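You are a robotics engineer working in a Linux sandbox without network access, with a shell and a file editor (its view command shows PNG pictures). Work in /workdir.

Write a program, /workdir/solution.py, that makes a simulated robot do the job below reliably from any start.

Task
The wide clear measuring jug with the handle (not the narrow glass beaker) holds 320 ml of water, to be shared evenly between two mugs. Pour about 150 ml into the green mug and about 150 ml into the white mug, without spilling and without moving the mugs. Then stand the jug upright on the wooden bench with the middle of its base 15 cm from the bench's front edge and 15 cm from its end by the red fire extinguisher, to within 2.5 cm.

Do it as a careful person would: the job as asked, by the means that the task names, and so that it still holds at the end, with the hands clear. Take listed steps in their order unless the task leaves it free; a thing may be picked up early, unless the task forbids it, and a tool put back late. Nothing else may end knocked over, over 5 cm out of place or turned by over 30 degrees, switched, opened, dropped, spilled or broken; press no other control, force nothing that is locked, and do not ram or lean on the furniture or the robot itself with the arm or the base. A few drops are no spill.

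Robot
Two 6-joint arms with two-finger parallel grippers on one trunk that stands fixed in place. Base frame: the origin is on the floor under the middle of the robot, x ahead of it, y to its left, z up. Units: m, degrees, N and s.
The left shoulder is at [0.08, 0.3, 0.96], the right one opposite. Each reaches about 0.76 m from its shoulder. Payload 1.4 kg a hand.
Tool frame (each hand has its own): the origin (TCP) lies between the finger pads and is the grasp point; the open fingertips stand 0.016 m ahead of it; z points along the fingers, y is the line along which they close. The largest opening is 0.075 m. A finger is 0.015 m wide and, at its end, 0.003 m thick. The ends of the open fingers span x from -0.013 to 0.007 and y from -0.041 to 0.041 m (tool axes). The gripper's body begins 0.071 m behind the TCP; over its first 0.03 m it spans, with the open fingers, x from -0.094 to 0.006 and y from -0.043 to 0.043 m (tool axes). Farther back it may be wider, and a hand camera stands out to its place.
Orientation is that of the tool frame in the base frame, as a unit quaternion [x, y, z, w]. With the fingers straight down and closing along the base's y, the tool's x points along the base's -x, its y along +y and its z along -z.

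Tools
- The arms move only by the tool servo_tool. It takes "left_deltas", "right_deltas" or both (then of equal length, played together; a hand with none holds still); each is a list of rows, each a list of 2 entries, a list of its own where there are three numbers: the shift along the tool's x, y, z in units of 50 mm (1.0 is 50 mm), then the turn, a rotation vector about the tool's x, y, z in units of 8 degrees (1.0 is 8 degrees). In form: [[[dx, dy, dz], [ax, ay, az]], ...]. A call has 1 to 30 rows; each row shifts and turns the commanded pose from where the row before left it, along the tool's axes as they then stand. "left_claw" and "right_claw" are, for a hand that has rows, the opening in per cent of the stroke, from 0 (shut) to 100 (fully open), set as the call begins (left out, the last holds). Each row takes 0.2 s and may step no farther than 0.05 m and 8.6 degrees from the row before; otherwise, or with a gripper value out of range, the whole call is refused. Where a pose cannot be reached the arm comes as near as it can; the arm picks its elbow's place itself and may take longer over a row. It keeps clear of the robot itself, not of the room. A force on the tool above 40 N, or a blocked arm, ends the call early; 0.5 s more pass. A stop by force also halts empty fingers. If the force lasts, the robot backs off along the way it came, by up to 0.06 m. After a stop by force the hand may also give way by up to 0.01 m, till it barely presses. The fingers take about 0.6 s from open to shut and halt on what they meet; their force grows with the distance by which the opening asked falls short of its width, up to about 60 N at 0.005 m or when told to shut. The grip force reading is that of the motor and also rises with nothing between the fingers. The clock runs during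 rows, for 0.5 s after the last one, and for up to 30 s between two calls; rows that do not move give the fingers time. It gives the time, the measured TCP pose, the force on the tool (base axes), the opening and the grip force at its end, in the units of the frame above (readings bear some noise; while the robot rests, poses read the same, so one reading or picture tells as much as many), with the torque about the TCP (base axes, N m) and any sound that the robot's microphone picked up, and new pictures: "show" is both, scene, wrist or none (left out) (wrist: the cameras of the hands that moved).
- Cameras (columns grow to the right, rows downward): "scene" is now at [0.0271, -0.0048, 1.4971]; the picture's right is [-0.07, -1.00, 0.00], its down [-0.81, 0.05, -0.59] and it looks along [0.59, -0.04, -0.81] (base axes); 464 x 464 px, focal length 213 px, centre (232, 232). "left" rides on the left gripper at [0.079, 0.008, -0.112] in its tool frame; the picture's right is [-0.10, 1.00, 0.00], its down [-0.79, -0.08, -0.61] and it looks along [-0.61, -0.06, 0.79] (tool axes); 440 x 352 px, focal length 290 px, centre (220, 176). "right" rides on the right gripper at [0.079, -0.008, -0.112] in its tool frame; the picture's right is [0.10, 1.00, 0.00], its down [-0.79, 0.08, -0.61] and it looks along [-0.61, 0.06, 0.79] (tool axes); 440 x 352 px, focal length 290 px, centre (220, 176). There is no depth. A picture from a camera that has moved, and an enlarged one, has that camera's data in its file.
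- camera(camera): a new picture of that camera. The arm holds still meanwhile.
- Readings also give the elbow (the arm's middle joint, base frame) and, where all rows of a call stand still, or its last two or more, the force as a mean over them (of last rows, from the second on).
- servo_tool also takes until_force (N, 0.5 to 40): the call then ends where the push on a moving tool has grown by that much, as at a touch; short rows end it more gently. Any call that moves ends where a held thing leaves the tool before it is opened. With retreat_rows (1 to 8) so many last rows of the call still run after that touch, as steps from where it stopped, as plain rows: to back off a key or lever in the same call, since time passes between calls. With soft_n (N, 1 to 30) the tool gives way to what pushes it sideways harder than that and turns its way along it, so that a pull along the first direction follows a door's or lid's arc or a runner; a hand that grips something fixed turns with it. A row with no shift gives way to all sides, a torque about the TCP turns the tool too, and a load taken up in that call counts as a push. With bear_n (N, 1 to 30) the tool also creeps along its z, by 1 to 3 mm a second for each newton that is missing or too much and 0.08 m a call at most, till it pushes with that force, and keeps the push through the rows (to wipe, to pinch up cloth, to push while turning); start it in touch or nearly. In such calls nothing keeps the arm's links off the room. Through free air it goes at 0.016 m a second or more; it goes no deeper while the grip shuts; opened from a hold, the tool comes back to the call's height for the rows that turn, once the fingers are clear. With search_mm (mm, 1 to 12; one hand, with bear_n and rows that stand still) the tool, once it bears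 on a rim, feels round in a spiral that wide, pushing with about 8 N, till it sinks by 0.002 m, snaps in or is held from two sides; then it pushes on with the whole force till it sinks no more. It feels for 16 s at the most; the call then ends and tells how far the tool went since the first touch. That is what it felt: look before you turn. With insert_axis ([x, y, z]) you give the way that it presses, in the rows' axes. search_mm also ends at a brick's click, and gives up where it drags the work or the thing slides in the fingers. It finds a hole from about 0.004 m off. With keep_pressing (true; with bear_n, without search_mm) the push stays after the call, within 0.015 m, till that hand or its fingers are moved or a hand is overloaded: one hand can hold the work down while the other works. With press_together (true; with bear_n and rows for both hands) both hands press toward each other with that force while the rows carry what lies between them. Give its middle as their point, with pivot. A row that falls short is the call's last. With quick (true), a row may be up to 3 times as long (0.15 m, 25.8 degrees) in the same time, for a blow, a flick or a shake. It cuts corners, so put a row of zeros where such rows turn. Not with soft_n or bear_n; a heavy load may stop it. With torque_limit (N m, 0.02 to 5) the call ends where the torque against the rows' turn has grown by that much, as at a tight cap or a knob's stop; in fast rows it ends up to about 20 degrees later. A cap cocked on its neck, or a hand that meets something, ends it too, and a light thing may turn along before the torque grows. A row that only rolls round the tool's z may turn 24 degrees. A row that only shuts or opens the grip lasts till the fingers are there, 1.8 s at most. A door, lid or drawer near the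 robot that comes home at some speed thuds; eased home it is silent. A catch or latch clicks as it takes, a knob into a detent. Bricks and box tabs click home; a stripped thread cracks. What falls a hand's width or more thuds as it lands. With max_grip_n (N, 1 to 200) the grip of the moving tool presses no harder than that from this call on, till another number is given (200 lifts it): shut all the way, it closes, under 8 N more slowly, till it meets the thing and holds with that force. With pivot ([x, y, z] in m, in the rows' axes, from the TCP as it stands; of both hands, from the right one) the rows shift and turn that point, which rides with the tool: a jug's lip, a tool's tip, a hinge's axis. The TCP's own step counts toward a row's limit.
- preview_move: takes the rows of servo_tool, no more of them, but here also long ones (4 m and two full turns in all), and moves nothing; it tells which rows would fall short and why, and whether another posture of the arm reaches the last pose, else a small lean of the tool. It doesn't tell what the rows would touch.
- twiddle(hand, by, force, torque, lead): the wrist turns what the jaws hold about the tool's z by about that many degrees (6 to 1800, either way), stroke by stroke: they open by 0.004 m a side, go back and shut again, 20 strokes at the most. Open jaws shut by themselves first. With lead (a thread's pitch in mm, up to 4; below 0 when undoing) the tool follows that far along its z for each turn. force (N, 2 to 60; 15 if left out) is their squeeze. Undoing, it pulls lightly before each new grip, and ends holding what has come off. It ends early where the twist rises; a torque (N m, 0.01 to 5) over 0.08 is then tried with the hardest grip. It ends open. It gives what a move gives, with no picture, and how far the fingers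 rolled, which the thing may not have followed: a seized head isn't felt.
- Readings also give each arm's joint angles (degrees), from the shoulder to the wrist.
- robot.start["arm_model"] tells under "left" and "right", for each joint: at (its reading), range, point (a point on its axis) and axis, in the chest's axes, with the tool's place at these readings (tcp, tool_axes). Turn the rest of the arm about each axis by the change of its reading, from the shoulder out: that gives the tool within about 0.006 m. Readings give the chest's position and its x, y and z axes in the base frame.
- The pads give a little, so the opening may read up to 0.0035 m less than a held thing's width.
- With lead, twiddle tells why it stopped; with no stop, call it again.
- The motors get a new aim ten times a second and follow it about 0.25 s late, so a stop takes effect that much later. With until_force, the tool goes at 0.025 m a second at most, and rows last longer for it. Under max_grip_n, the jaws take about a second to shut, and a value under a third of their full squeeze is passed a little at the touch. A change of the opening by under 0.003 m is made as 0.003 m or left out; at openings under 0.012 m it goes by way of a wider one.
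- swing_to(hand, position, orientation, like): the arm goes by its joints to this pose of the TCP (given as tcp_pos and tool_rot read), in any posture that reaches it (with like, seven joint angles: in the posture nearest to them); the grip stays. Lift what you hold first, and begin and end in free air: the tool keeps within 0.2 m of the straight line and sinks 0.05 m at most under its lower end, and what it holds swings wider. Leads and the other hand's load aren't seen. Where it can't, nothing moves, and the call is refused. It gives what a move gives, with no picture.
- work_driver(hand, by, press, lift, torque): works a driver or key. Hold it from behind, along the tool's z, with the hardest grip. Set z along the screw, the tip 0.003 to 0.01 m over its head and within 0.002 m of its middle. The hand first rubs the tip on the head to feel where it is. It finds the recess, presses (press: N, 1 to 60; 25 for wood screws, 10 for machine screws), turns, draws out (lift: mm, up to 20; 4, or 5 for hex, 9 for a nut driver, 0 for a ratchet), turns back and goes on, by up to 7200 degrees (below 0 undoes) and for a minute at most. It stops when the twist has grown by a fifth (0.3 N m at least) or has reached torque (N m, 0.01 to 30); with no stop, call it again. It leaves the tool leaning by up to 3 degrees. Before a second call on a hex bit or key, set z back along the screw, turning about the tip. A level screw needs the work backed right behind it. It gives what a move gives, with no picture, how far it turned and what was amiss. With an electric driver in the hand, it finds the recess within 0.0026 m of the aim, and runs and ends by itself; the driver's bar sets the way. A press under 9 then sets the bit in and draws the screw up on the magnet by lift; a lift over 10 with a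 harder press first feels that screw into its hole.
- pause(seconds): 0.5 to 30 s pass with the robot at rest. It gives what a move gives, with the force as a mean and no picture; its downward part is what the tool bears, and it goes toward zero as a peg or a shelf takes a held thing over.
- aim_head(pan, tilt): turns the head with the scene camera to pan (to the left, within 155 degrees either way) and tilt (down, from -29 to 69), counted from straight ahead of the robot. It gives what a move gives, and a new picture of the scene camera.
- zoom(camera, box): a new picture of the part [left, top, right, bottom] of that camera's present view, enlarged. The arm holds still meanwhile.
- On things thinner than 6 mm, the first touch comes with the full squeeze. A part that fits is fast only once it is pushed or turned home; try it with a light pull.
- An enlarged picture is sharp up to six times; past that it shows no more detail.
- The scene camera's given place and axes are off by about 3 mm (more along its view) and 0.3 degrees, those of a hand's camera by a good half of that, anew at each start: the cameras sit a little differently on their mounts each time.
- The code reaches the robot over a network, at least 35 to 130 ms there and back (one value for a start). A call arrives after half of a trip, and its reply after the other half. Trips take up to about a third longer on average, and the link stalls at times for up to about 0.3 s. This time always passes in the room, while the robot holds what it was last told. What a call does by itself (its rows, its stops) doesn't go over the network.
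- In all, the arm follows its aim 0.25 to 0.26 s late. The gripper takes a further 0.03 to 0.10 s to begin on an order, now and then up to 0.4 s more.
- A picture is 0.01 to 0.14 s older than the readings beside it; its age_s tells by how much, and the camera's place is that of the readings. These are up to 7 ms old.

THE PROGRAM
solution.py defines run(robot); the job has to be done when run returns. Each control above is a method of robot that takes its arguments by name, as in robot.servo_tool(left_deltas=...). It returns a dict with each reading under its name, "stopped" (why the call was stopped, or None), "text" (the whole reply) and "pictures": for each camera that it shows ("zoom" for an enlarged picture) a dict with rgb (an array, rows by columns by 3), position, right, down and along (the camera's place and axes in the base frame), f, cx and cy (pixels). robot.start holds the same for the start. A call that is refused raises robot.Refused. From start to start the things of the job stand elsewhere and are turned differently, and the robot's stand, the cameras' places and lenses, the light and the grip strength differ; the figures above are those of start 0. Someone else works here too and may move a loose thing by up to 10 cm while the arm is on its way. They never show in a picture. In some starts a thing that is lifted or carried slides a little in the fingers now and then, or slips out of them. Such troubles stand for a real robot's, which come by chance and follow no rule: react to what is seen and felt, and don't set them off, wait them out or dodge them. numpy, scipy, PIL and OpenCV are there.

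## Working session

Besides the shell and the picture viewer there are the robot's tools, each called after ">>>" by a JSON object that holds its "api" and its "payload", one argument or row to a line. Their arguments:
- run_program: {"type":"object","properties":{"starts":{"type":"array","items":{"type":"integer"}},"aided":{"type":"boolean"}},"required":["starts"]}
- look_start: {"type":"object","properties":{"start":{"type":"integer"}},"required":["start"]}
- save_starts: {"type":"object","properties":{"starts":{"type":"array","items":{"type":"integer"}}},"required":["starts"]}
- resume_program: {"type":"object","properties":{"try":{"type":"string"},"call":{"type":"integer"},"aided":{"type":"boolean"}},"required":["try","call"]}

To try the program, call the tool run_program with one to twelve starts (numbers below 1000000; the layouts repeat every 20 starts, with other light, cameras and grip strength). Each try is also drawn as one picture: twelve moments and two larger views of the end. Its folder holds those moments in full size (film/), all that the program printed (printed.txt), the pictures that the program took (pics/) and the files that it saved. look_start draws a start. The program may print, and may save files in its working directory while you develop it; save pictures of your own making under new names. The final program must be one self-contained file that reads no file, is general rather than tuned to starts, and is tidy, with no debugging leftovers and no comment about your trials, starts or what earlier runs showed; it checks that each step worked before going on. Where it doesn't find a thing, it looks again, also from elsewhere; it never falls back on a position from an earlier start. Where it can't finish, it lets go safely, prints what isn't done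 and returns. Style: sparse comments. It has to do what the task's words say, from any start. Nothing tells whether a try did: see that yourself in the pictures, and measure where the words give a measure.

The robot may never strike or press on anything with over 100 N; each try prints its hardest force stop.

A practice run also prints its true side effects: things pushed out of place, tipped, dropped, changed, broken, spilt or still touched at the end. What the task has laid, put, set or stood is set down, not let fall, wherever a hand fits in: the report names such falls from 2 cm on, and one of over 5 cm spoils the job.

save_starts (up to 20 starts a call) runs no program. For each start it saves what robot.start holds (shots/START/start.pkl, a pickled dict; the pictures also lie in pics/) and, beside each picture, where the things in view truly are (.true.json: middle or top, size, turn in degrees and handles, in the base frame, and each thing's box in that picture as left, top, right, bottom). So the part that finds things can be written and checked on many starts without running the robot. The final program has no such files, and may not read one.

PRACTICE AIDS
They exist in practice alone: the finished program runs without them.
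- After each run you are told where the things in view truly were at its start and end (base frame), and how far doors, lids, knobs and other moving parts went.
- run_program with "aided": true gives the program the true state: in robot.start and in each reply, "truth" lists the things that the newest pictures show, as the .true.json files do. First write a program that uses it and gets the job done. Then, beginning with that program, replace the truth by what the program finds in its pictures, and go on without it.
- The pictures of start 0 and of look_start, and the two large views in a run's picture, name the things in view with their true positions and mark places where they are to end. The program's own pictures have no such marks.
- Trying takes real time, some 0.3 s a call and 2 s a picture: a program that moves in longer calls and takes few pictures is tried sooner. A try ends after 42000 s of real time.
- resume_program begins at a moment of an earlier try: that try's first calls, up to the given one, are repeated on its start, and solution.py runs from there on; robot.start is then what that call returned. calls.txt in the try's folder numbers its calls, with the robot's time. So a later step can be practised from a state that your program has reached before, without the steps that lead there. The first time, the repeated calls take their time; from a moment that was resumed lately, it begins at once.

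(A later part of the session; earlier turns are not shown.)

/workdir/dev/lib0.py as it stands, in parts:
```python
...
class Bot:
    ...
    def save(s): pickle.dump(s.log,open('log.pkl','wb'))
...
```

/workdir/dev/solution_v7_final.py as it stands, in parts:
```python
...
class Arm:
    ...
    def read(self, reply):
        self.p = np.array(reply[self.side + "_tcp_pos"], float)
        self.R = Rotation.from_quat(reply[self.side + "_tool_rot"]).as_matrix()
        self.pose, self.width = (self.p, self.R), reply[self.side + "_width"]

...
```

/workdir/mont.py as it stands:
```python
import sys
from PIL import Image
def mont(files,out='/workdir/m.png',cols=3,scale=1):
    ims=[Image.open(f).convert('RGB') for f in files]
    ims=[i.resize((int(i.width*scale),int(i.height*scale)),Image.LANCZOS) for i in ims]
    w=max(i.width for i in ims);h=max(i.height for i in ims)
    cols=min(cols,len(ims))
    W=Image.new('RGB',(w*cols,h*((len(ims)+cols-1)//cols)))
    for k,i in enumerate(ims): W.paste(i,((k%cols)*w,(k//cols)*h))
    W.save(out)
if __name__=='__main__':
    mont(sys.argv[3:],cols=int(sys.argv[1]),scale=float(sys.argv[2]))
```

>>> {"api": "run_program", "payload": {
  "starts": [51270,73309,204813,90614,315758,446020,58243,662986,137402,829932,27167,704595]
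}}

```text
start 51270: the program ran to its end; ended at 225 s after 100 calls; force stops 0; side effects: none; picture: runs/029_start51270/film.png
truly, at the start (base frame, m): measuring jug middle [0.652, 0.246, 0.932], turned 90.0 degrees; mug middle [0.623, 0.078, 0.907], turned -5.0 degrees; mug middle [0.651, -0.072, 0.907], turned -100.0 degrees; wash bench top [0.84, 0.16, 0.86], turned -90.0 degrees; lab beaker middle [0.63, 0.4, 0.907], turned 90.0 degrees; teaspoon middle [0.71, 0.5, 0.867], turned -180.0 degrees
truly, at the end (base frame, m): measuring jug middle [0.693, -0.243, 0.932], turned 26.0 degrees; mug middle [0.623, 0.078, 0.907], turned -5.0 degrees; mug middle [0.651, -0.072, 0.907], turned -100.0 degrees; wash bench top [0.84, 0.16, 0.86], turned -90.0 degrees; lab beaker middle [0.63, 0.4, 0.907], turned 90.0 degrees; spray nozzle middle [0.61, 0.53, 0.875], turned 90.0 degrees; spray nozzle middle [0.61, 0.59, 0.875], turned 90.0 degrees; teaspoon middle [0.71, 0.5, 0.867], turned -180.0 degrees; spray nozzle middle [0.61, 0.65, 0.875], turned 90.0 degrees
truly, parts that move: nozzle rig hood turns from 0 (shut) to 100 (open) degrees: -0 at the start, -0 to -0 on the way, -0 at the end; nozzle rig pump button slides from 0 (shut) to 4 (open) mm: -0 at the start, -0 to -0 on the way, -0 at the end; ultrasonic bath timer dial turns from 0 (shut) to 90 (open) degrees: 0 at the start, 0 to 0 on the way, 0 at the end; ultrasonic bath start button slides from 0 (shut) to 4 (open) mm: -0 at the start, -0 to -0 on the way, -0 at the end; kettle lid turns from 0 (shut) to 82 (open) degrees: -0 at the start, -0 to -0 on the way, -0 at the end; kettle switch turns from 0 (shut) to 14 (open) degrees: 0 at the start, 0 to 0 on the way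, 0 at the end
Done: the green mug holds about 152 ml.
Done: the white mug holds about 152 ml.
Done: the jug stands 2 mm from its place.

start 73309: the simulator could not run this start; take another

start 204813: the program ran to its end; ended at 219 s after 94 calls; force stops 0; side effects: none; picture: runs/029_start204813/film.png
truly, at the start (base frame, m): measuring jug middle [0.589, 0.193, 0.932], turned 90.0 degrees; mug middle [0.544, 0.009, 0.907], turned -176.0 degrees; mug middle [0.598, -0.125, 0.907], turned -158.0 degrees; wash bench top [0.79, 0.11, 0.86], turned -90.0 degrees; lab beaker middle [0.58, 0.35, 0.907], turned 90.0 degrees; spray nozzle middle [0.56, 0.48, 0.875], turned 90.0 degrees; kettle switch middle [0.803, -0.227, 0.898], turned to 0.0 degrees (shut 0.0, open 14.0); nozzle rig hood middle [0.789, 0.271, 1.051], turned to -0.0 degrees (shut 0.0, open 100.0)
truly, at the end (base frame, m): measuring jug middle [0.641, -0.288, 0.932], turned 29.0 degrees; mug middle [0.544, 0.009, 0.907], turned -176.0 degrees; mug middle [0.598, -0.125, 0.907], turned -158.0 degrees; wash bench top [0.79, 0.11, 0.86], turned -90.0 degrees; lab beaker middle [0.58, 0.35, 0.907], turned 90.0 degrees; spray nozzle middle [0.56, 0.48, 0.875], turned 90.0 degrees; spray nozzle middle [0.56, 0.54, 0.875], turned 90.0 degrees; teaspoon middle [0.66, 0.45, 0.867], turned -180.0 degrees; ultrasonic bath start button middle [0.75, 0.485, 0.905], slid to -0.0 (shut 0.0, open 0.004); nozzle rig hood middle [0.789, 0.271, 1.051], turned to -0.0 degrees (shut 0.0, open 100.0)
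truly, parts that move: kettle switch turns from 0 (shut) to 14 (open) degrees: 0 at the start, 0 to 0 on the way, 0 at the end; nozzle rig hood turns from 0 (shut) to 100 (open) degrees: -0 at the start, -0 to -0 on the way, -0 at the end; ultrasonic bath start button slides from 0 (shut) to 4 (open) mm: -0 at the start, -0 to -0 on the way, -0 at the end; nozzle rig pump button slides from 0 (shut) to 4 (open) mm: -0 at the start, -0 to -0 on the way, -0 at the end; ultrasonic bath timer dial turns from 0 (shut) to 90 (open) degrees: 0 at the start, 0 to 0 on the way, 0 at the end; kettle lid turns from 0 (shut) to 82 (open) degrees: -0 at the start, -0 to -0 on the way, -0 at the end
Done: the green mug holds about 153 ml.
Done: the white mug holds about 158 ml.
Done: the jug stands 2 mm from its place.

start 90614: the program ran to its end; ended at 226 s after 93 calls; force stops 0; side effects: none; picture: runs/029_start90614/film.png
truly, at the start (base frame, m): measuring jug middle [0.603, 0.257, 0.932], turned 90.0 degrees; mug middle [0.574, 0.085, 0.907], turned -113.0 degrees; mug middle [0.584, -0.078, 0.907], turned -122.0 degrees; wash bench top [0.79, 0.16, 0.86], turned -90.0 degrees; kettle switch middle [0.803, -0.177, 0.898], turned to 0.0 degrees (shut 0.0, open 14.0); nozzle rig hood middle [0.789, 0.321, 1.051], turned to -0.0 degrees (shut 0.0, open 100.0)
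truly, at the end (base frame, m): measuring jug middle [0.641, -0.243, 0.932], turned 26.0 degrees; mug middle [0.574, 0.085, 0.907], turned -113.0 degrees; mug middle [0.584, -0.078, 0.907], turned -122.0 degrees; wash bench top [0.79, 0.16, 0.86], turned -90.0 degrees; lab beaker middle [0.58, 0.4, 0.907], turned 90.0 degrees; spray nozzle middle [0.56, 0.53, 0.875], turned 90.0 degrees; teaspoon middle [0.66, 0.5, 0.867], turned -180.0 degrees; spray nozzle middle [0.56, 0.65, 0.875], turned 90.0 degrees; nozzle rig hood middle [0.789, 0.321, 1.051], turned to -0.0 degrees (shut 0.0, open 100.0)
truly, parts that move: kettle switch turns from 0 (shut) to 14 (open) degrees: 0 at the start, 0 to 0 on the way, 0 at the end; nozzle rig hood turns from 0 (shut) to 100 (open) degrees: -0 at the start, -0 to -0 on the way, -0 at the end; nozzle rig pump button slides from 0 (shut) to 4 (open) mm: -0 at the start, -0 to -0 on the way, -0 at the end; ultrasonic bath start button slides from 0 (shut) to 4 (open) mm: -0 at the start, -0 to -0 on the way, -0 at the end; kettle lid turns from 0 (shut) to 82 (open) degrees: -0 at the start, -0 to -0 on the way, -0 at the end
Done: the green mug holds about 152 ml.
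Done: the white mug holds about 151 ml.
Done: the jug stands 5 mm from its place.

start 315758: the program ran to its end; ended at 216 s after 94 calls; force stops 0; side effects: none; picture: runs/029_start315758/film.png
truly, at the start (base frame, m): measuring jug middle [0.603, 0.25, 0.932], turned 90.0 degrees; mug middle [0.581, 0.078, 0.907], turned 170.0 degrees; mug middle [0.569, -0.066, 0.907], turned 167.0 degrees; wash bench top [0.79, 0.16, 0.86], turned -90.0 degrees; nozzle rig hood middle [0.789, 0.321, 1.051], turned to -0.0 degrees (shut 0.0, open 100.0)
truly, at the end (base frame, m): measuring jug middle [0.646, -0.239, 0.932], turned 26.0 degrees; mug middle [0.581, 0.078, 0.907], turned 170.0 degrees; mug middle [0.569, -0.066, 0.907], turned 167.0 degrees; wash bench top [0.79, 0.16, 0.86], turned -90.0 degrees; lab beaker middle [0.58, 0.4, 0.907], turned 90.0 degrees; spray nozzle middle [0.56, 0.53, 0.875], turned 90.0 degrees; teaspoon middle [0.66, 0.5, 0.867], turned -180.0 degrees; nozzle rig hood middle [0.789, 0.321, 1.051], turned to -0.0 degrees (shut 0.0, open 100.0)
truly, parts that move: nozzle rig hood turns from 0 (shut) to 100 (open) degrees: -0 at the start, -0 to -0 on the way, -0 at the end; nozzle rig pump button slides from 0 (shut) to 4 (open) mm: -0 at the start, -0 to -0 on the way, -0 at the end; ultrasonic bath start button slides from 0 (shut) to 4 (open) mm: -0 at the start, -0 to -0 on the way, -0 at the end; kettle lid turns from 0 (shut) to 82 (open) degrees: -0 at the start, -0 to -0 on the way, -0 at the end; kettle switch turns from 0 (shut) to 14 (open) degrees: 0 at the start, 0 to 0 on the way, 0 at the end
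Done: the green mug holds about 148 ml.
Done: the white mug holds about 146 ml.
Done: the jug stands 2 mm from its place.

start 446020: the program ran to its end; ended at 222 s after 95 calls; force stops 0; side effects: none; picture: runs/029_start446020/film.png
truly, at the start (base frame, m): measuring jug middle [0.61, 0.197, 0.932], turned 90.0 degrees; mug middle [0.605, -0.003, 0.907], turned -131.0 degrees; mug middle [0.541, -0.139, 0.907], turned 165.0 degrees; wash bench top [0.79, 0.11, 0.86], turned -90.0 degrees; lab beaker middle [0.58, 0.35, 0.907], turned 90.0 degrees; spray nozzle middle [0.56, 0.48, 0.875], turned 90.0 degrees; kettle switch middle [0.803, -0.227, 0.898], turned to 0.0 degrees (shut 0.0, open 14.0); nozzle rig hood middle [0.789, 0.271, 1.051], turned to -0.0 degrees (shut 0.0, open 100.0)
truly, at the end (base frame, m): measuring jug middle [0.644, -0.292, 0.932], turned 25.0 degrees; mug middle [0.605, -0.003, 0.907], turned -131.0 degrees; mug middle [0.541, -0.139, 0.907], turned 165.0 degrees; wash bench top [0.79, 0.11, 0.86], turned -90.0 degrees; lab beaker middle [0.58, 0.35, 0.907], turned 90.0 degrees; spray nozzle middle [0.56, 0.48, 0.875], turned 90.0 degrees; teaspoon middle [0.66, 0.45, 0.867], turned -180.0 degrees; nozzle rig hood middle [0.789, 0.271, 1.051], turned to -0.0 degrees (shut 0.0, open 100.0)
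truly, parts that move: kettle switch turns from 0 (shut) to 14 (open) degrees: 0 at the start, 0 to 0 on the way, 0 at the end; nozzle rig hood turns from 0 (shut) to 100 (open) degrees: -0 at the start, -0 to -0 on the way, -0 at the end; ultrasonic bath start button slides from 0 (shut) to 4 (open) mm: -0 at the start, -0 to -0 on the way, -0 at the end; nozzle rig pump button slides from 0 (shut) to 4 (open) mm: -0 at the start, -0 to -0 on the way, -0 at the end; ultrasonic bath timer dial turns from 0 (shut) to 90 (open) degrees: 0 at the start, 0 to 0 on the way, 0 at the end; kettle lid turns from 0 (shut) to 82 (open) degrees: -0 at the start, -0 to -0 on the way, -0 at the end
Done: the green mug holds about 153 ml.
Done: the white mug holds about 156 ml.
Done: the jug stands 1 mm from its place.

start 58243: the program ran to its end; ended at 225 s after 96 calls; force stops 0; side effects: none; picture: runs/029_start58243/film.png
truly, at the start (base frame, m): measuring jug middle [0.581, 0.18, 0.932], turned 90.0 degrees; mug middle [0.561, 0.015, 0.907], turned -179.0 degrees; mug middle [0.586, -0.106, 0.907], turned 13.0 degrees; wash bench top [0.79, 0.11, 0.86], turned -90.0 degrees; lab beaker middle [0.58, 0.35, 0.907], turned 90.0 degrees; spray nozzle middle [0.56, 0.48, 0.875], turned 90.0 degrees; nozzle rig hood middle [0.789, 0.271, 1.051], turned to -0.0 degrees (shut 0.0, open 100.0)
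truly, at the end (base frame, m): measuring jug middle [0.65, -0.288, 0.932], turned 28.0 degrees; mug middle [0.561, 0.015, 0.907], turned -178.0 degrees; mug middle [0.586, -0.106, 0.907], turned 13.0 degrees; wash bench top [0.79, 0.11, 0.86], turned -90.0 degrees; lab beaker middle [0.58, 0.35, 0.907], turned 90.0 degrees; spray nozzle middle [0.56, 0.48, 0.875], turned 90.0 degrees; spray nozzle middle [0.56, 0.54, 0.875], turned 90.0 degrees; teaspoon middle [0.66, 0.45, 0.867], turned -180.0 degrees; nozzle rig hood middle [0.789, 0.271, 1.051], turned to -0.0 degrees (shut 0.0, open 100.0)
truly, parts that move: nozzle rig hood turns from 0 (shut) to 100 (open) degrees: -0 at the start, -0 to -0 on the way, -0 at the end; ultrasonic bath start button slides from 0 (shut) to 4 (open) mm: -0 at the start, -0 to -0 on the way, -0 at the end; nozzle rig pump button slides from 0 (shut) to 4 (open) mm: -0 at the start, -0 to -0 on the way, -0 at the end; ultrasonic bath timer dial turns from 0 (shut) to 90 (open) degrees: 0 at the start, 0 to 0 on the way, 0 at the end; kettle lid turns from 0 (shut) to 82 (open) degrees: -0 at the start, -0 to -0 on the way, -0 at the end; kettle switch turns from 0 (shut) to 14 (open) degrees: 0 at the start, 0 to 0 on the way, 0 at the end
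Done: the green mug holds about 147 ml.
Done: the white mug holds about 142 ml.
Done: the jug stands 7 mm from its place.

start 662986: the program ran to its end; ended at 237 s after 97 calls; force stops 0; side effects: none; picture: runs/029_start662986/film.png
truly, at the start (base frame, m): measuring jug middle [0.589, 0.241, 0.932], turned 90.0 degrees; mug middle [0.577, 0.065, 0.907], turned -16.0 degrees; mug middle [0.604, -0.106, 0.907], turned 174.0 degrees; wash bench top [0.79, 0.16, 0.86], turned -90.0 degrees; lab beaker middle [0.58, 0.4, 0.907], turned 90.0 degrees; spray nozzle middle [0.56, 0.53, 0.875], turned 90.0 degrees; teaspoon middle [0.66, 0.5, 0.867], turned -180.0 degrees; kettle switch middle [0.803, -0.177, 0.898], turned to 0.0 degrees (shut 0.0, open 14.0); nozzle rig hood middle [0.789, 0.321, 1.051], turned to -0.0 degrees (shut 0.0, open 100.0)
truly, at the end (base frame, m): measuring jug middle [0.647, -0.24, 0.932], turned 26.0 degrees; mug middle [0.577, 0.065, 0.907], turned -16.0 degrees; mug middle [0.604, -0.106, 0.907], turned 175.0 degrees; wash bench top [0.79, 0.16, 0.86], turned -90.0 degrees; lab beaker middle [0.58, 0.4, 0.907], turned 90.0 degrees; spray nozzle middle [0.56, 0.53, 0.875], turned 90.0 degrees; teaspoon middle [0.66, 0.5, 0.867], turned -180.0 degrees; nozzle rig hood middle [0.789, 0.321, 1.051], turned to -0.0 degrees (shut 0.0, open 100.0); ultrasonic bath start button middle [0.75, 0.535, 0.905], slid to -0.0 (shut 0.0, open 0.004)
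truly, parts that move: kettle switch turns from 0 (shut) to 14 (open) degrees: 0 at the start, 0 to 0 on the way, 0 at the end; nozzle rig hood turns from 0 (shut) to 100 (open) degrees: -0 at the start, -0 to -0 on the way, -0 at the end; nozzle rig pump button slides from 0 (shut) to 4 (open) mm: -0 at the start, -0 to -0 on the way, -0 at the end; ultrasonic bath start button slides from 0 (shut) to 4 (open) mm: -0 at the start, -0 to -0 on the way, -0 at the end; kettle lid turns from 0 (shut) to 82 (open) degrees: -0 at the start, -0 to -0 on the way, -0 at the end
Done: the green mug holds about 149 ml.
Done: the white mug holds about 141 ml.
Done: the jug stands 4 mm from its place.

start 137402: the program ran to its end; ended at 220 s after 94 calls; force stops 0; side effects: none; picture: runs/029_start137402/film.png
truly, at the start (base frame, m): measuring jug middle [0.615, 0.284, 0.932], turned 90.0 degrees; mug middle [0.59, 0.118, 0.907], turned 90.0 degrees; mug middle [0.592, -0.026, 0.907], turned -31.0 degrees; wash bench top [0.79, 0.21, 0.86], turned -90.0 degrees; lab beaker middle [0.58, 0.45, 0.907], turned 90.0 degrees; nozzle rig hood middle [0.789, 0.371, 1.051], turned to -0.0 degrees (shut 0.0, open 100.0); kettle switch middle [0.803, -0.127, 0.898], turned to 0.0 degrees (shut 0.0, open 14.0)
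truly, at the end (base frame, m): measuring jug middle [0.646, -0.192, 0.932], turned 26.0 degrees; mug middle [0.59, 0.118, 0.907], turned 90.0 degrees; mug middle [0.592, -0.026, 0.907], turned -31.0 degrees; wash bench top [0.79, 0.21, 0.86], turned -90.0 degrees; lab beaker middle [0.58, 0.45, 0.907], turned 90.0 degrees; spray nozzle middle [0.56, 0.58, 0.875], turned 90.0 degrees; teaspoon middle [0.66, 0.55, 0.867], turned -180.0 degrees; spray nozzle middle [0.56, 0.64, 0.875], turned 90.0 degrees; spray nozzle middle [0.56, 0.7, 0.875], turned 90.0 degrees; nozzle rig hood middle [0.789, 0.371, 1.051], turned to -0.0 degrees (shut 0.0, open 100.0)
truly, parts that move: nozzle rig hood turns from 0 (shut) to 100 (open) degrees: -0 at the start, -0 to -0 on the way, -0 at the end; kettle switch turns from 0 (shut) to 14 (open) degrees: 0 at the start, 0 to 0 on the way, 0 at the end; nozzle rig pump button slides from 0 (shut) to 4 (open) mm: -0 at the start, -0 to -0 on the way, -0 at the end; ultrasonic bath timer dial turns from 0 (shut) to 90 (open) degrees: 0 at the start, 0 to 0 on the way, 0 at the end; ultrasonic bath start button slides from 0 (shut) to 4 (open) mm: -0 at the start, -0 to -0 on the way, -0 at the end; kettle lid turns from 0 (shut) to 82 (open) degrees: -0 at the start, -0 to -0 on the way, -0 at the end
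Done: the green mug holds about 152 ml.
Done: the white mug holds about 157 ml.
Done: the jug stands 2 mm from its place.

start 829932: the program ran to its end; ended at 227 s after 98 calls; force stops 0; side effects: none; picture: runs/029_start829932/film.png
truly, at the start (base frame, m): measuring jug middle [0.58, 0.235, 0.932], turned 90.0 degrees; mug middle [0.556, 0.04, 0.907], turned 22.0 degrees; mug middle [0.569, -0.101, 0.907], turned 7.0 degrees; wash bench top [0.79, 0.16, 0.86], turned -90.0 degrees; lab beaker middle [0.58, 0.4, 0.907], turned 90.0 degrees; spray nozzle middle [0.56, 0.53, 0.875], turned 90.0 degrees; teaspoon middle [0.66, 0.5, 0.867], turned -180.0 degrees; nozzle rig hood middle [0.789, 0.321, 1.051], turned to -0.0 degrees (shut 0.0, open 100.0)
truly, at the end (base frame, m): measuring jug middle [0.645, -0.239, 0.932], turned 25.0 degrees; mug middle [0.556, 0.04, 0.907], turned 22.0 degrees; mug middle [0.569, -0.101, 0.907], turned 7.0 degrees; wash bench top [0.79, 0.16, 0.86], turned -90.0 degrees; lab beaker middle [0.58, 0.4, 0.907], turned 90.0 degrees; spray nozzle middle [0.56, 0.53, 0.875], turned 90.0 degrees; teaspoon middle [0.66, 0.5, 0.867], turned -180.0 degrees; nozzle rig hood middle [0.789, 0.321, 1.051], turned to -0.0 degrees (shut 0.0, open 100.0)
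truly, parts that move: nozzle rig hood turns from 0 (shut) to 100 (open) degrees: -0 at the start, -0 to -0 on the way, -0 at the end; nozzle rig pump button slides from 0 (shut) to 4 (open) mm: -0 at the start, -0 to -0 on the way, -0 at the end; ultrasonic bath start button slides from 0 (shut) to 4 (open) mm: -0 at the start, -0 to -0 on the way, -0 at the end; kettle lid turns from 0 (shut) to 82 (open) degrees: -0 at the start, -0 to -0 on the way, -0 at the end; kettle switch turns from 0 (shut) to 14 (open) degrees: 0 at the start, 0 to 0 on the way, 0 at the end
Done: the green mug holds about 151 ml.
Done: the white mug holds about 161 ml.
Done: the jug stands 3 mm from its place.

start 27167: the program ran to its end; ended at 221 s after 95 calls; force stops 0; side effects: none; picture: runs/029_start27167/film.png
truly, at the start (base frame, m): measuring jug middle [0.583, 0.197, 0.932], turned 90.0 degrees; mug middle [0.583, 0.017, 0.907], turned 164.0 degrees; mug middle [0.549, -0.113, 0.907], turned -96.0 degrees; wash bench top [0.79, 0.11, 0.86], turned -90.0 degrees; lab beaker middle [0.58, 0.35, 0.907], turned 90.0 degrees; spray nozzle middle [0.56, 0.48, 0.875], turned 90.0 degrees; kettle switch middle [0.803, -0.227, 0.898], turned to 0.0 degrees (shut 0.0, open 14.0); nozzle rig hood middle [0.789, 0.271, 1.051], turned to -0.0 degrees (shut 0.0, open 100.0)
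truly, at the end (base frame, m): measuring jug middle [0.64, -0.29, 0.932], turned 25.0 degrees; mug middle [0.583, 0.017, 0.907], turned 164.0 degrees; mug middle [0.549, -0.113, 0.907], turned -96.0 degrees; wash bench top [0.79, 0.11, 0.86], turned -90.0 degrees; lab beaker middle [0.58, 0.35, 0.907], turned 90.0 degrees; spray nozzle middle [0.56, 0.48, 0.875], turned 90.0 degrees; teaspoon middle [0.66, 0.45, 0.867], turned -180.0 degrees; ultrasonic bath start button middle [0.75, 0.485, 0.905], slid to -0.0 (shut 0.0, open 0.004); nozzle rig hood middle [0.789, 0.271, 1.051], turned to -0.0 degrees (shut 0.0, open 100.0)
truly, parts that move: kettle switch turns from 0 (shut) to 14 (open) degrees: 0 at the start, 0 to 0 on the way, 0 at the end; nozzle rig hood turns from 0 (shut) to 100 (open) degrees: -0 at the start, -0 to -0 on the way, -0 at the end; ultrasonic bath start button slides from 0 (shut) to 4 (open) mm: -0 at the start, -0 to -0 on the way, -0 at the end; nozzle rig pump button slides from 0 (shut) to 4 (open) mm: -0 at the start, -0 to -0 on the way, -0 at the end; kettle lid turns from 0 (shut) to 82 (open) degrees: -0 at the start, -0 to -0 on the way, -0 at the end
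Done: the green mug holds about 150 ml.
Done: the white mug holds about 152 ml.
Done: the jug stands 3 mm from its place.

start 704595: the program ran to its end; ended at 222 s after 93 calls; force stops 0; side effects: none; picture: runs/029_start704595/film.png
truly, at the start (base frame, m): measuring jug middle [0.593, 0.243, 0.932], turned 90.0 degrees; mug middle [0.59, 0.068, 0.907], turned 90.0 degrees; mug middle [0.594, -0.063, 0.907], turned -94.0 degrees; wash bench top [0.79, 0.16, 0.86], turned -90.0 degrees; lab beaker middle [0.58, 0.4, 0.907], turned 90.0 degrees; teaspoon middle [0.66, 0.5, 0.867], turned -180.0 degrees; kettle switch middle [0.803, -0.177, 0.898], turned to 0.0 degrees (shut 0.0, open 14.0); nozzle rig hood middle [0.789, 0.321, 1.051], turned to -0.0 degrees (shut 0.0, open 100.0)
truly, at the end (base frame, m): measuring jug middle [0.644, -0.24, 0.932], turned 31.0 degrees; mug middle [0.59, 0.068, 0.907], turned 90.0 degrees; mug middle [0.594, -0.063, 0.907], turned -93.0 degrees; wash bench top [0.79, 0.16, 0.86], turned -90.0 degrees; lab beaker middle [0.58, 0.4, 0.907], turned 90.0 degrees; spray nozzle middle [0.56, 0.53, 0.875], turned 90.0 degrees; spray nozzle middle [0.56, 0.59, 0.875], turned 90.0 degrees; teaspoon middle [0.66, 0.5, 0.867], turned -180.0 degrees; spray nozzle middle [0.56, 0.65, 0.875], turned 90.0 degrees; nozzle rig hood middle [0.789, 0.321, 1.051], turned to -0.0 degrees (shut 0.0, open 100.0)
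truly, parts that move: kettle switch turns from 0 (shut) to 14 (open) degrees: 0 at the start, 0 to 0 on the way, 0 at the end; nozzle rig hood turns from 0 (shut) to 100 (open) degrees: -0 at the start, -0 to -0 on the way, -0 at the end; ultrasonic bath start button slides from 0 (shut) to 4 (open) mm: -0 at the start, -0 to -0 on the way, -0 at the end; nozzle rig pump button slides from 0 (shut) to 4 (open) mm: -0 at the start, -0 to -0 on the way, -0 at the end; ultrasonic bath timer dial turns from 0 (shut) to 90 (open) degrees: 0 at the start, 0 to 0 on the way, 0 at the end; kettle lid turns from 0 (shut) to 82 (open) degrees: -0 at the start, -0 to -0 on the way, -0 at the end
Done: the green mug holds about 154 ml.
Done: the white mug holds about 157 ml.
Done: the jug stands 1 mm from its place.
```

```bash
cd /workdir; cmp solution.py dev/solution_v7_final.py && cmp solution.py runs/029_start51270/solution.py && echo "solution.py is the tried file"; ls runs/029_start73309 2>&1 | head; tail -n 3 runs/029_start73309/calls.txt runs/029_start73309/printed.txt 2>&1 | cut -c1-200
python3 - <<'E'
import numpy as np,glob,os
from PIL import Image,ImageDraw
R={51270:(.693,-.243,26,.84,.16),204813:(.641,-.288,29,.79,.11),90614:(.641,-.243,26,.79,.16),315758:(.646,-.239,26,.79,.16),446020:(.644,-.292,25,.79,.11),58243:(.65,-.288,28,.79,.11),662986:(.647,-.24,26,.79,.16),137402:(.646,-.192,26,.79,.21),829932:(.645,-.239,25,.79,.16),27167:(.64,-.29,25,.79,.11),704595:(.644,-.24,31,.79,.16)}
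for n,(x,y,a,bx,by) in R.items():
    b=np.array([x,y])-.0153*np.array([np.cos(np.radians(a)),np.sin(np.radians(a))])
    c=open(f'runs/029_start{n}/calls.txt').read()
    print(n,'true error %.0f mm'%(1000*np.linalg.norm(b-[bx-.16,by-.41])),'troubles',open(f'runs/029_start{n}/printed.txt').read().count('Trouble'),'pics',len(glob.glob(f'runs/029_start{n}/pics/*.png')))
E
tail -n 60 runs/029_start662986/calls.txt | cut -c1-110 | head -40; ls runs/029_start662986/pics | grep png | tail -n 25 | tr '\n' ' '
```

```text
solution.py is the tried file
pics
printed.txt
solution.py
tail: cannot open 'runs/029_start73309/calls.txt' for reading: No such file or directory
==> runs/029_start73309/printed.txt <==
51270 true error 1 mm troubles 0 pics 44
204813 true error 5 mm troubles 0 pics 44
90614 true error 3 mm troubles 0 pics 44
315758 true error 5 mm troubles 0 pics 44
446020 true error 2 mm troubles 0 pics 44
58243 true error 8 mm troubles 0 pics 44
662986 true error 5 mm troubles 0 pics 44
137402 true error 3 mm troubles 0 pics 44
829932 true error 5 mm troubles 0 pics 44
27167 true error 5 mm troubles 0 pics 44
704595 true error 2 mm troubles 0 pics 44
38 71.7 s zoom
39 75.1 s servo_tool
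40 75.2 s zoom
41 77.8 s zoom
42 86.4 s servo_tool
43 90.0 s pause
44 90.1 s zoom
45 98.6 s servo_tool
46 102.2 s pause
47 102.3 s zoom
48 106.1 s servo_tool
49 106.2 s zoom
50 112.4 s zoom
51 114.4 s zoom
52 121.2 s servo_tool
53 121.3 s zoom
54 127.5 s zoom
55 131.0 s servo_tool
56 131.1 s zoom
57 137.0 s zoom
58 145.6 s servo_tool
59 149.2 s pause
60 149.3 s zoom
61 152.5 s servo_tool
62 158.2 s servo_tool
63 161.2 s servo_tool
64 161.3 s zoom
65 165.1 s servo_tool
66 165.2 s zoom
67 171.4 s servo_tool
68 174.2 s servo_tool
69 175.2 s servo_tool
70 175.3 s camera
71 178.2 s servo_tool
72 178.3 s camera
73 182.3 s servo_tool
74 185.3 s servo_tool
75 186.5 s servo_tool
76 187.5 s servo_tool
77 191.1 s servo_tool
041_zoom.png 042_zoom.png 043_zoom.png 046_zoom.png 047_zoom.png 050_zoom.png 051_zoom.png 055_zoom.png 059_zoom.png 062_zoom.png 063_zoom.png 065_zoom.png 068_zoom.png 069_zoom.png 072_zoom.png 073_zoom.png 077_zoom.png 082_zoom.png 084_zoom.png 089_right.png 091_right.png 104_zoom.png 109_zoom.png 112_zoom.png 121_zoom.png 
```

View /workdir/runs/029_start58243/film.png

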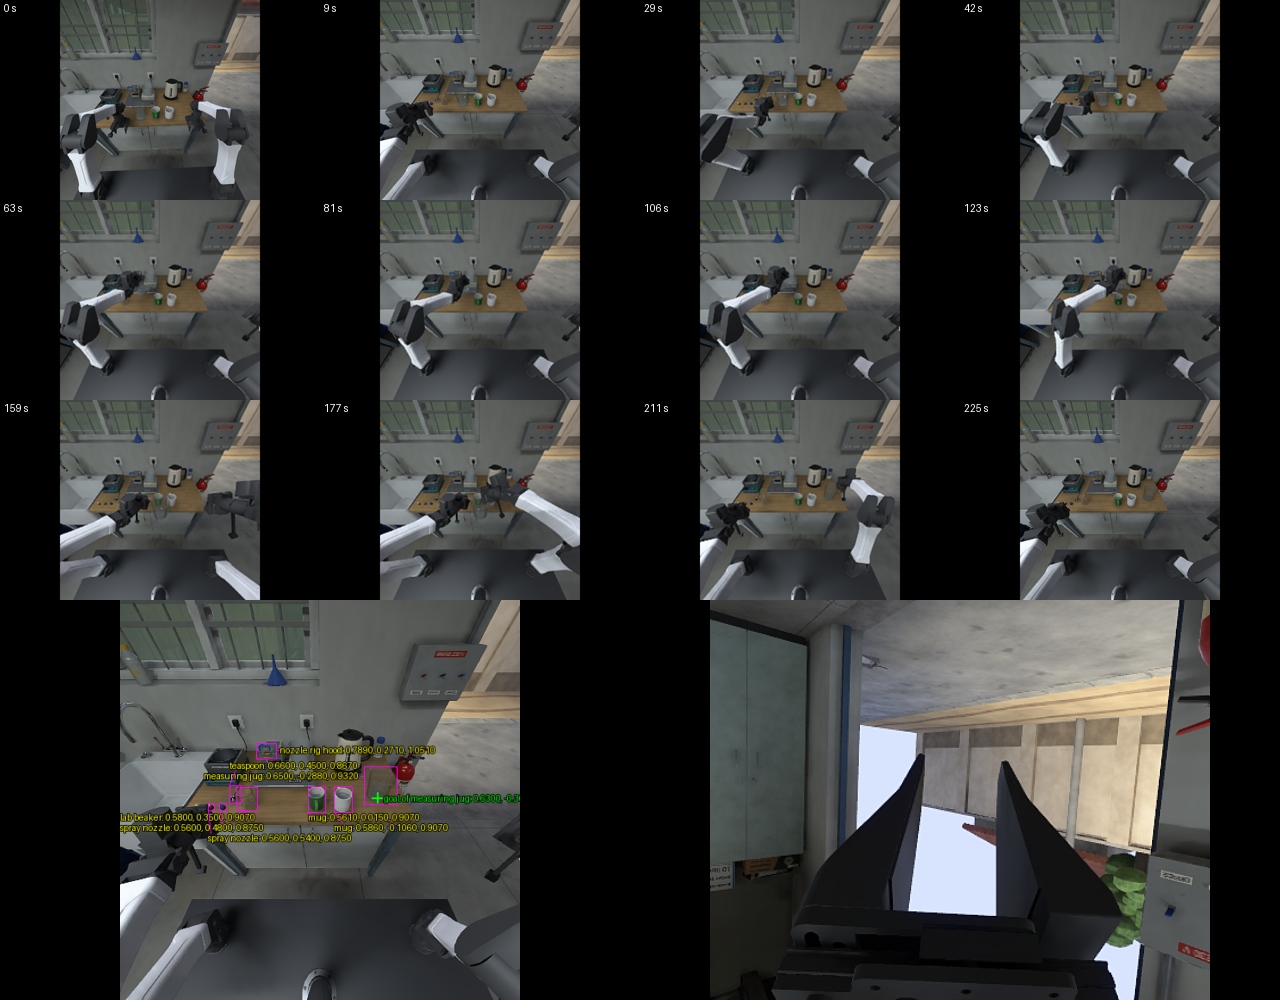

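```bash
cd /workdir && ls -la --time-style=full-iso runs/029_start73309 runs/029_start73309/pics | cut -c24-120 | tail -n 16; python3 - <<'E'
import glob,re
from PIL import Image,ImageDraw
ims=[]
for d in sorted(glob.glob('runs/029_*')):
    if d.endswith('73309'): continue
    calls=[l.split() for l in open(d+'/calls.txt') if re.match(r'\d+ ',l)]
    shots=[i for i,c in enumerate(calls) if c[-1] in('zoom','camera','aim_head')]
    last=max(i for i,c in enumerate(calls) if c[-1]=='pause')
    pics=[p for p in sorted(glob.glob(d+'/pics/*.png')) if '/000_' not in p]
    k=len(shots)-shots.index(last+1)
    im=Image.open(pics[-k]).convert('RGB').resize((400,400));ImageDraw.Draw(im).text((4,4),d[14:]+' '+pics[-k][-12:],fill='yellow');ims.append(im)
M=Image.new('RGB',(1600,1200))
for i,im in enumerate(ims): M.paste(im,(i%4*400,i//4*400))
M.save('m.png')
E
```

```text
t    195 1970-01-01 00:00:00.000000000 +0000 052_zoom.json
t 338544 1970-01-01 00:00:00.000000000 +0000 052_zoom.png
t    195 1970-01-01 00:00:00.000000000 +0000 055_zoom.json
t 341747 1970-01-01 00:00:00.000000000 +0000 055_zoom.png
t    195 1970-01-01 00:00:00.000000000 +0000 056_zoom.json
t 336696 1970-01-01 00:00:00.000000000 +0000 056_zoom.png
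t    194 1970-01-01 00:00:00.000000000 +0000 058_zoom.json
t 328275 1970-01-01 00:00:00.000000000 +0000 058_zoom.png
t    192 1970-01-01 00:00:00.000000000 +0000 061_zoom.json
t 346224 1970-01-01 00:00:00.000000000 +0000 061_zoom.png
t    191 1970-01-01 00:00:00.000000000 +0000 062_zoom.json
t 329272 1970-01-01 00:00:00.000000000 +0000 062_zoom.png
t    192 1970-01-01 00:00:00.000000000 +0000 065_zoom.json
t 347425 1970-01-01 00:00:00.000000000 +0000 065_zoom.png
t    190 1970-01-01 00:00:00.000000000 +0000 066_zoom.json
t 331668 1970-01-01 00:00:00.000000000 +0000 066_zoom.png
```

View /workdir/m.png

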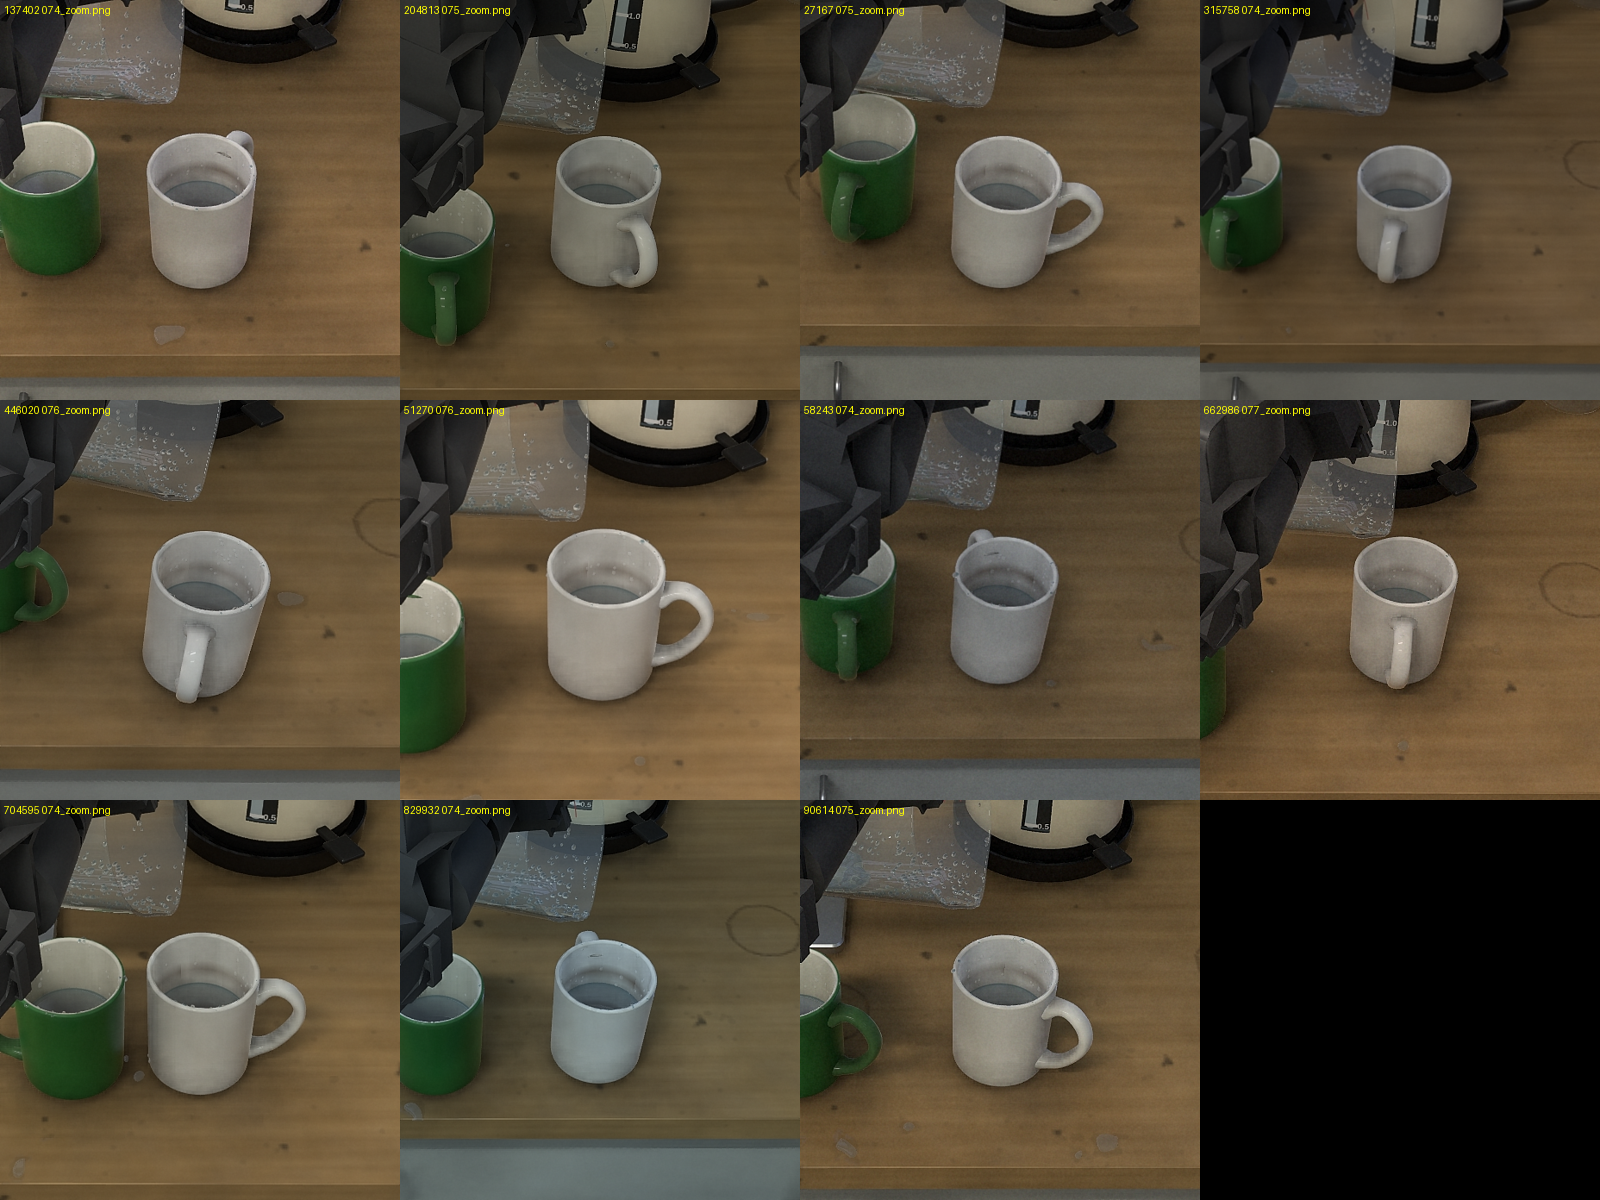

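```bash
cd /workdir && python3 mont.py 3 0.9 $(ls runs/029_start73309/pics/*.png | tail -n 6)
```

```text
(no output)
```

View /workdir/m.png

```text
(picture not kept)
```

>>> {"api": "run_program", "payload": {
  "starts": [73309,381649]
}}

```text
start 73309: the program ran to its end; ended at 223 s after 95 calls; force stops 0; side effects: none; picture: runs/030_start73309/film.png
truly, at the start (base frame, m): measuring jug middle [0.59, 0.18, 0.932], turned 90.0 degrees; mug middle [0.59, 0.018, 0.907], turned 90.0 degrees; mug middle [0.551, -0.144, 0.907], turned 163.0 degrees; wash bench top [0.79, 0.11, 0.86], turned -90.0 degrees; lab beaker middle [0.58, 0.35, 0.907], turned 90.0 degrees; spray nozzle middle [0.56, 0.48, 0.875], turned 90.0 degrees; teaspoon middle [0.66, 0.45, 0.867], turned -180.0 degrees; spray nozzle middle [0.56, 0.54, 0.875], turned 90.0 degrees; nozzle rig hood middle [0.789, 0.271, 1.051], turned to -0.0 degrees (shut 0.0, open 100.0)
truly, at the end (base frame, m): measuring jug middle [0.644, -0.29, 0.932], turned 28.0 degrees; mug middle [0.59, 0.018, 0.907], turned 90.0 degrees; mug middle [0.551, -0.144, 0.907], turned 163.0 degrees; wash bench top [0.79, 0.11, 0.86], turned -90.0 degrees; lab beaker middle [0.58, 0.35, 0.907], turned 90.0 degrees; spray nozzle middle [0.56, 0.48, 0.875], turned 90.0 degrees; teaspoon middle [0.66, 0.45, 0.867], turned -180.0 degrees; nozzle rig hood middle [0.789, 0.271, 1.051], turned to -0.0 degrees (shut 0.0, open 100.0)
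truly, parts that move: nozzle rig hood turns from 0 (shut) to 100 (open) degrees: -0 at the start, -0 to -0 on the way, -0 at the end; ultrasonic bath start button slides from 0 (shut) to 4 (open) mm: -0 at the start, -0 to -0 on the way, -0 at the end; nozzle rig pump button slides from 0 (shut) to 4 (open) mm: -0 at the start, -0 to -0 on the way, -0 at the end; kettle lid turns from 0 (shut) to 82 (open) degrees: -0 at the start, -0 to -0 on the way, -0 at the end; kettle switch turns from 0 (shut) to 14 (open) degrees: 0 at the start, 0 to 0 on the way, 0 at the end
Done: the green mug holds about 152 ml.
Done: the white mug holds about 156 ml.
Done: the jug stands 3 mm from its place.

start 381649: the program ran to its end; ended at 213 s after 95 calls; force stops 0; side effects: none; picture: runs/030_start381649/film.png
truly, at the start (base frame, m): measuring jug middle [0.59, 0.18, 0.932], turned 90.0 degrees; mug middle [0.59, 0.018, 0.907], turned 90.0 degrees; mug middle [0.551, -0.144, 0.907], turned 163.0 degrees; wash bench top [0.79, 0.11, 0.86], turned -90.0 degrees; lab beaker middle [0.58, 0.35, 0.907], turned 90.0 degrees; spray nozzle middle [0.56, 0.48, 0.875], turned 90.0 degrees; teaspoon middle [0.66, 0.45, 0.867], turned -180.0 degrees; spray nozzle middle [0.56, 0.54, 0.875], turned 90.0 degrees; kettle switch middle [0.803, -0.227, 0.898], turned to 0.0 degrees (shut 0.0, open 14.0); nozzle rig hood middle [0.789, 0.271, 1.051], turned to -0.0 degrees (shut 0.0, open 100.0)
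truly, at the end (base frame, m): measuring jug middle [0.645, -0.292, 0.932], turned 25.0 degrees; mug middle [0.59, 0.018, 0.907], turned 90.0 degrees; mug middle [0.551, -0.144, 0.907], turned 163.0 degrees; wash bench top [0.79, 0.11, 0.86], turned -90.0 degrees; lab beaker middle [0.58, 0.35, 0.907], turned 90.0 degrees; spray nozzle middle [0.56, 0.48, 0.875], turned 90.0 degrees; spray nozzle middle [0.56, 0.54, 0.875], turned 90.0 degrees; teaspoon middle [0.66, 0.45, 0.867], turned -180.0 degrees; spray nozzle middle [0.56, 0.6, 0.875], turned 90.0 degrees; nozzle rig hood middle [0.789, 0.271, 1.051], turned to -0.0 degrees (shut 0.0, open 100.0)
truly, parts that move: kettle switch turns from 0 (shut) to 14 (open) degrees: 0 at the start, 0 to 0 on the way, 0 at the end; nozzle rig hood turns from 0 (shut) to 100 (open) degrees: -0 at the start, -0 to -0 on the way, -0 at the end; ultrasonic bath start button slides from 0 (shut) to 4 (open) mm: -0 at the start, -0 to -0 on the way, -0 at the end; nozzle rig pump button slides from 0 (shut) to 4 (open) mm: -0 at the start, -0 to -0 on the way, -0 at the end; ultrasonic bath timer dial turns from 0 (shut) to 90 (open) degrees: 0 at the start, 0 to 0 on the way, 0 at the end; kettle lid turns from 0 (shut) to 82 (open) degrees: -0 at the start, -0 to -0 on the way, -0 at the end
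Done: the green mug holds about 154 ml.
Done: the white mug holds about 160 ml.
Done: the jug stands 1 mm from its place.
```

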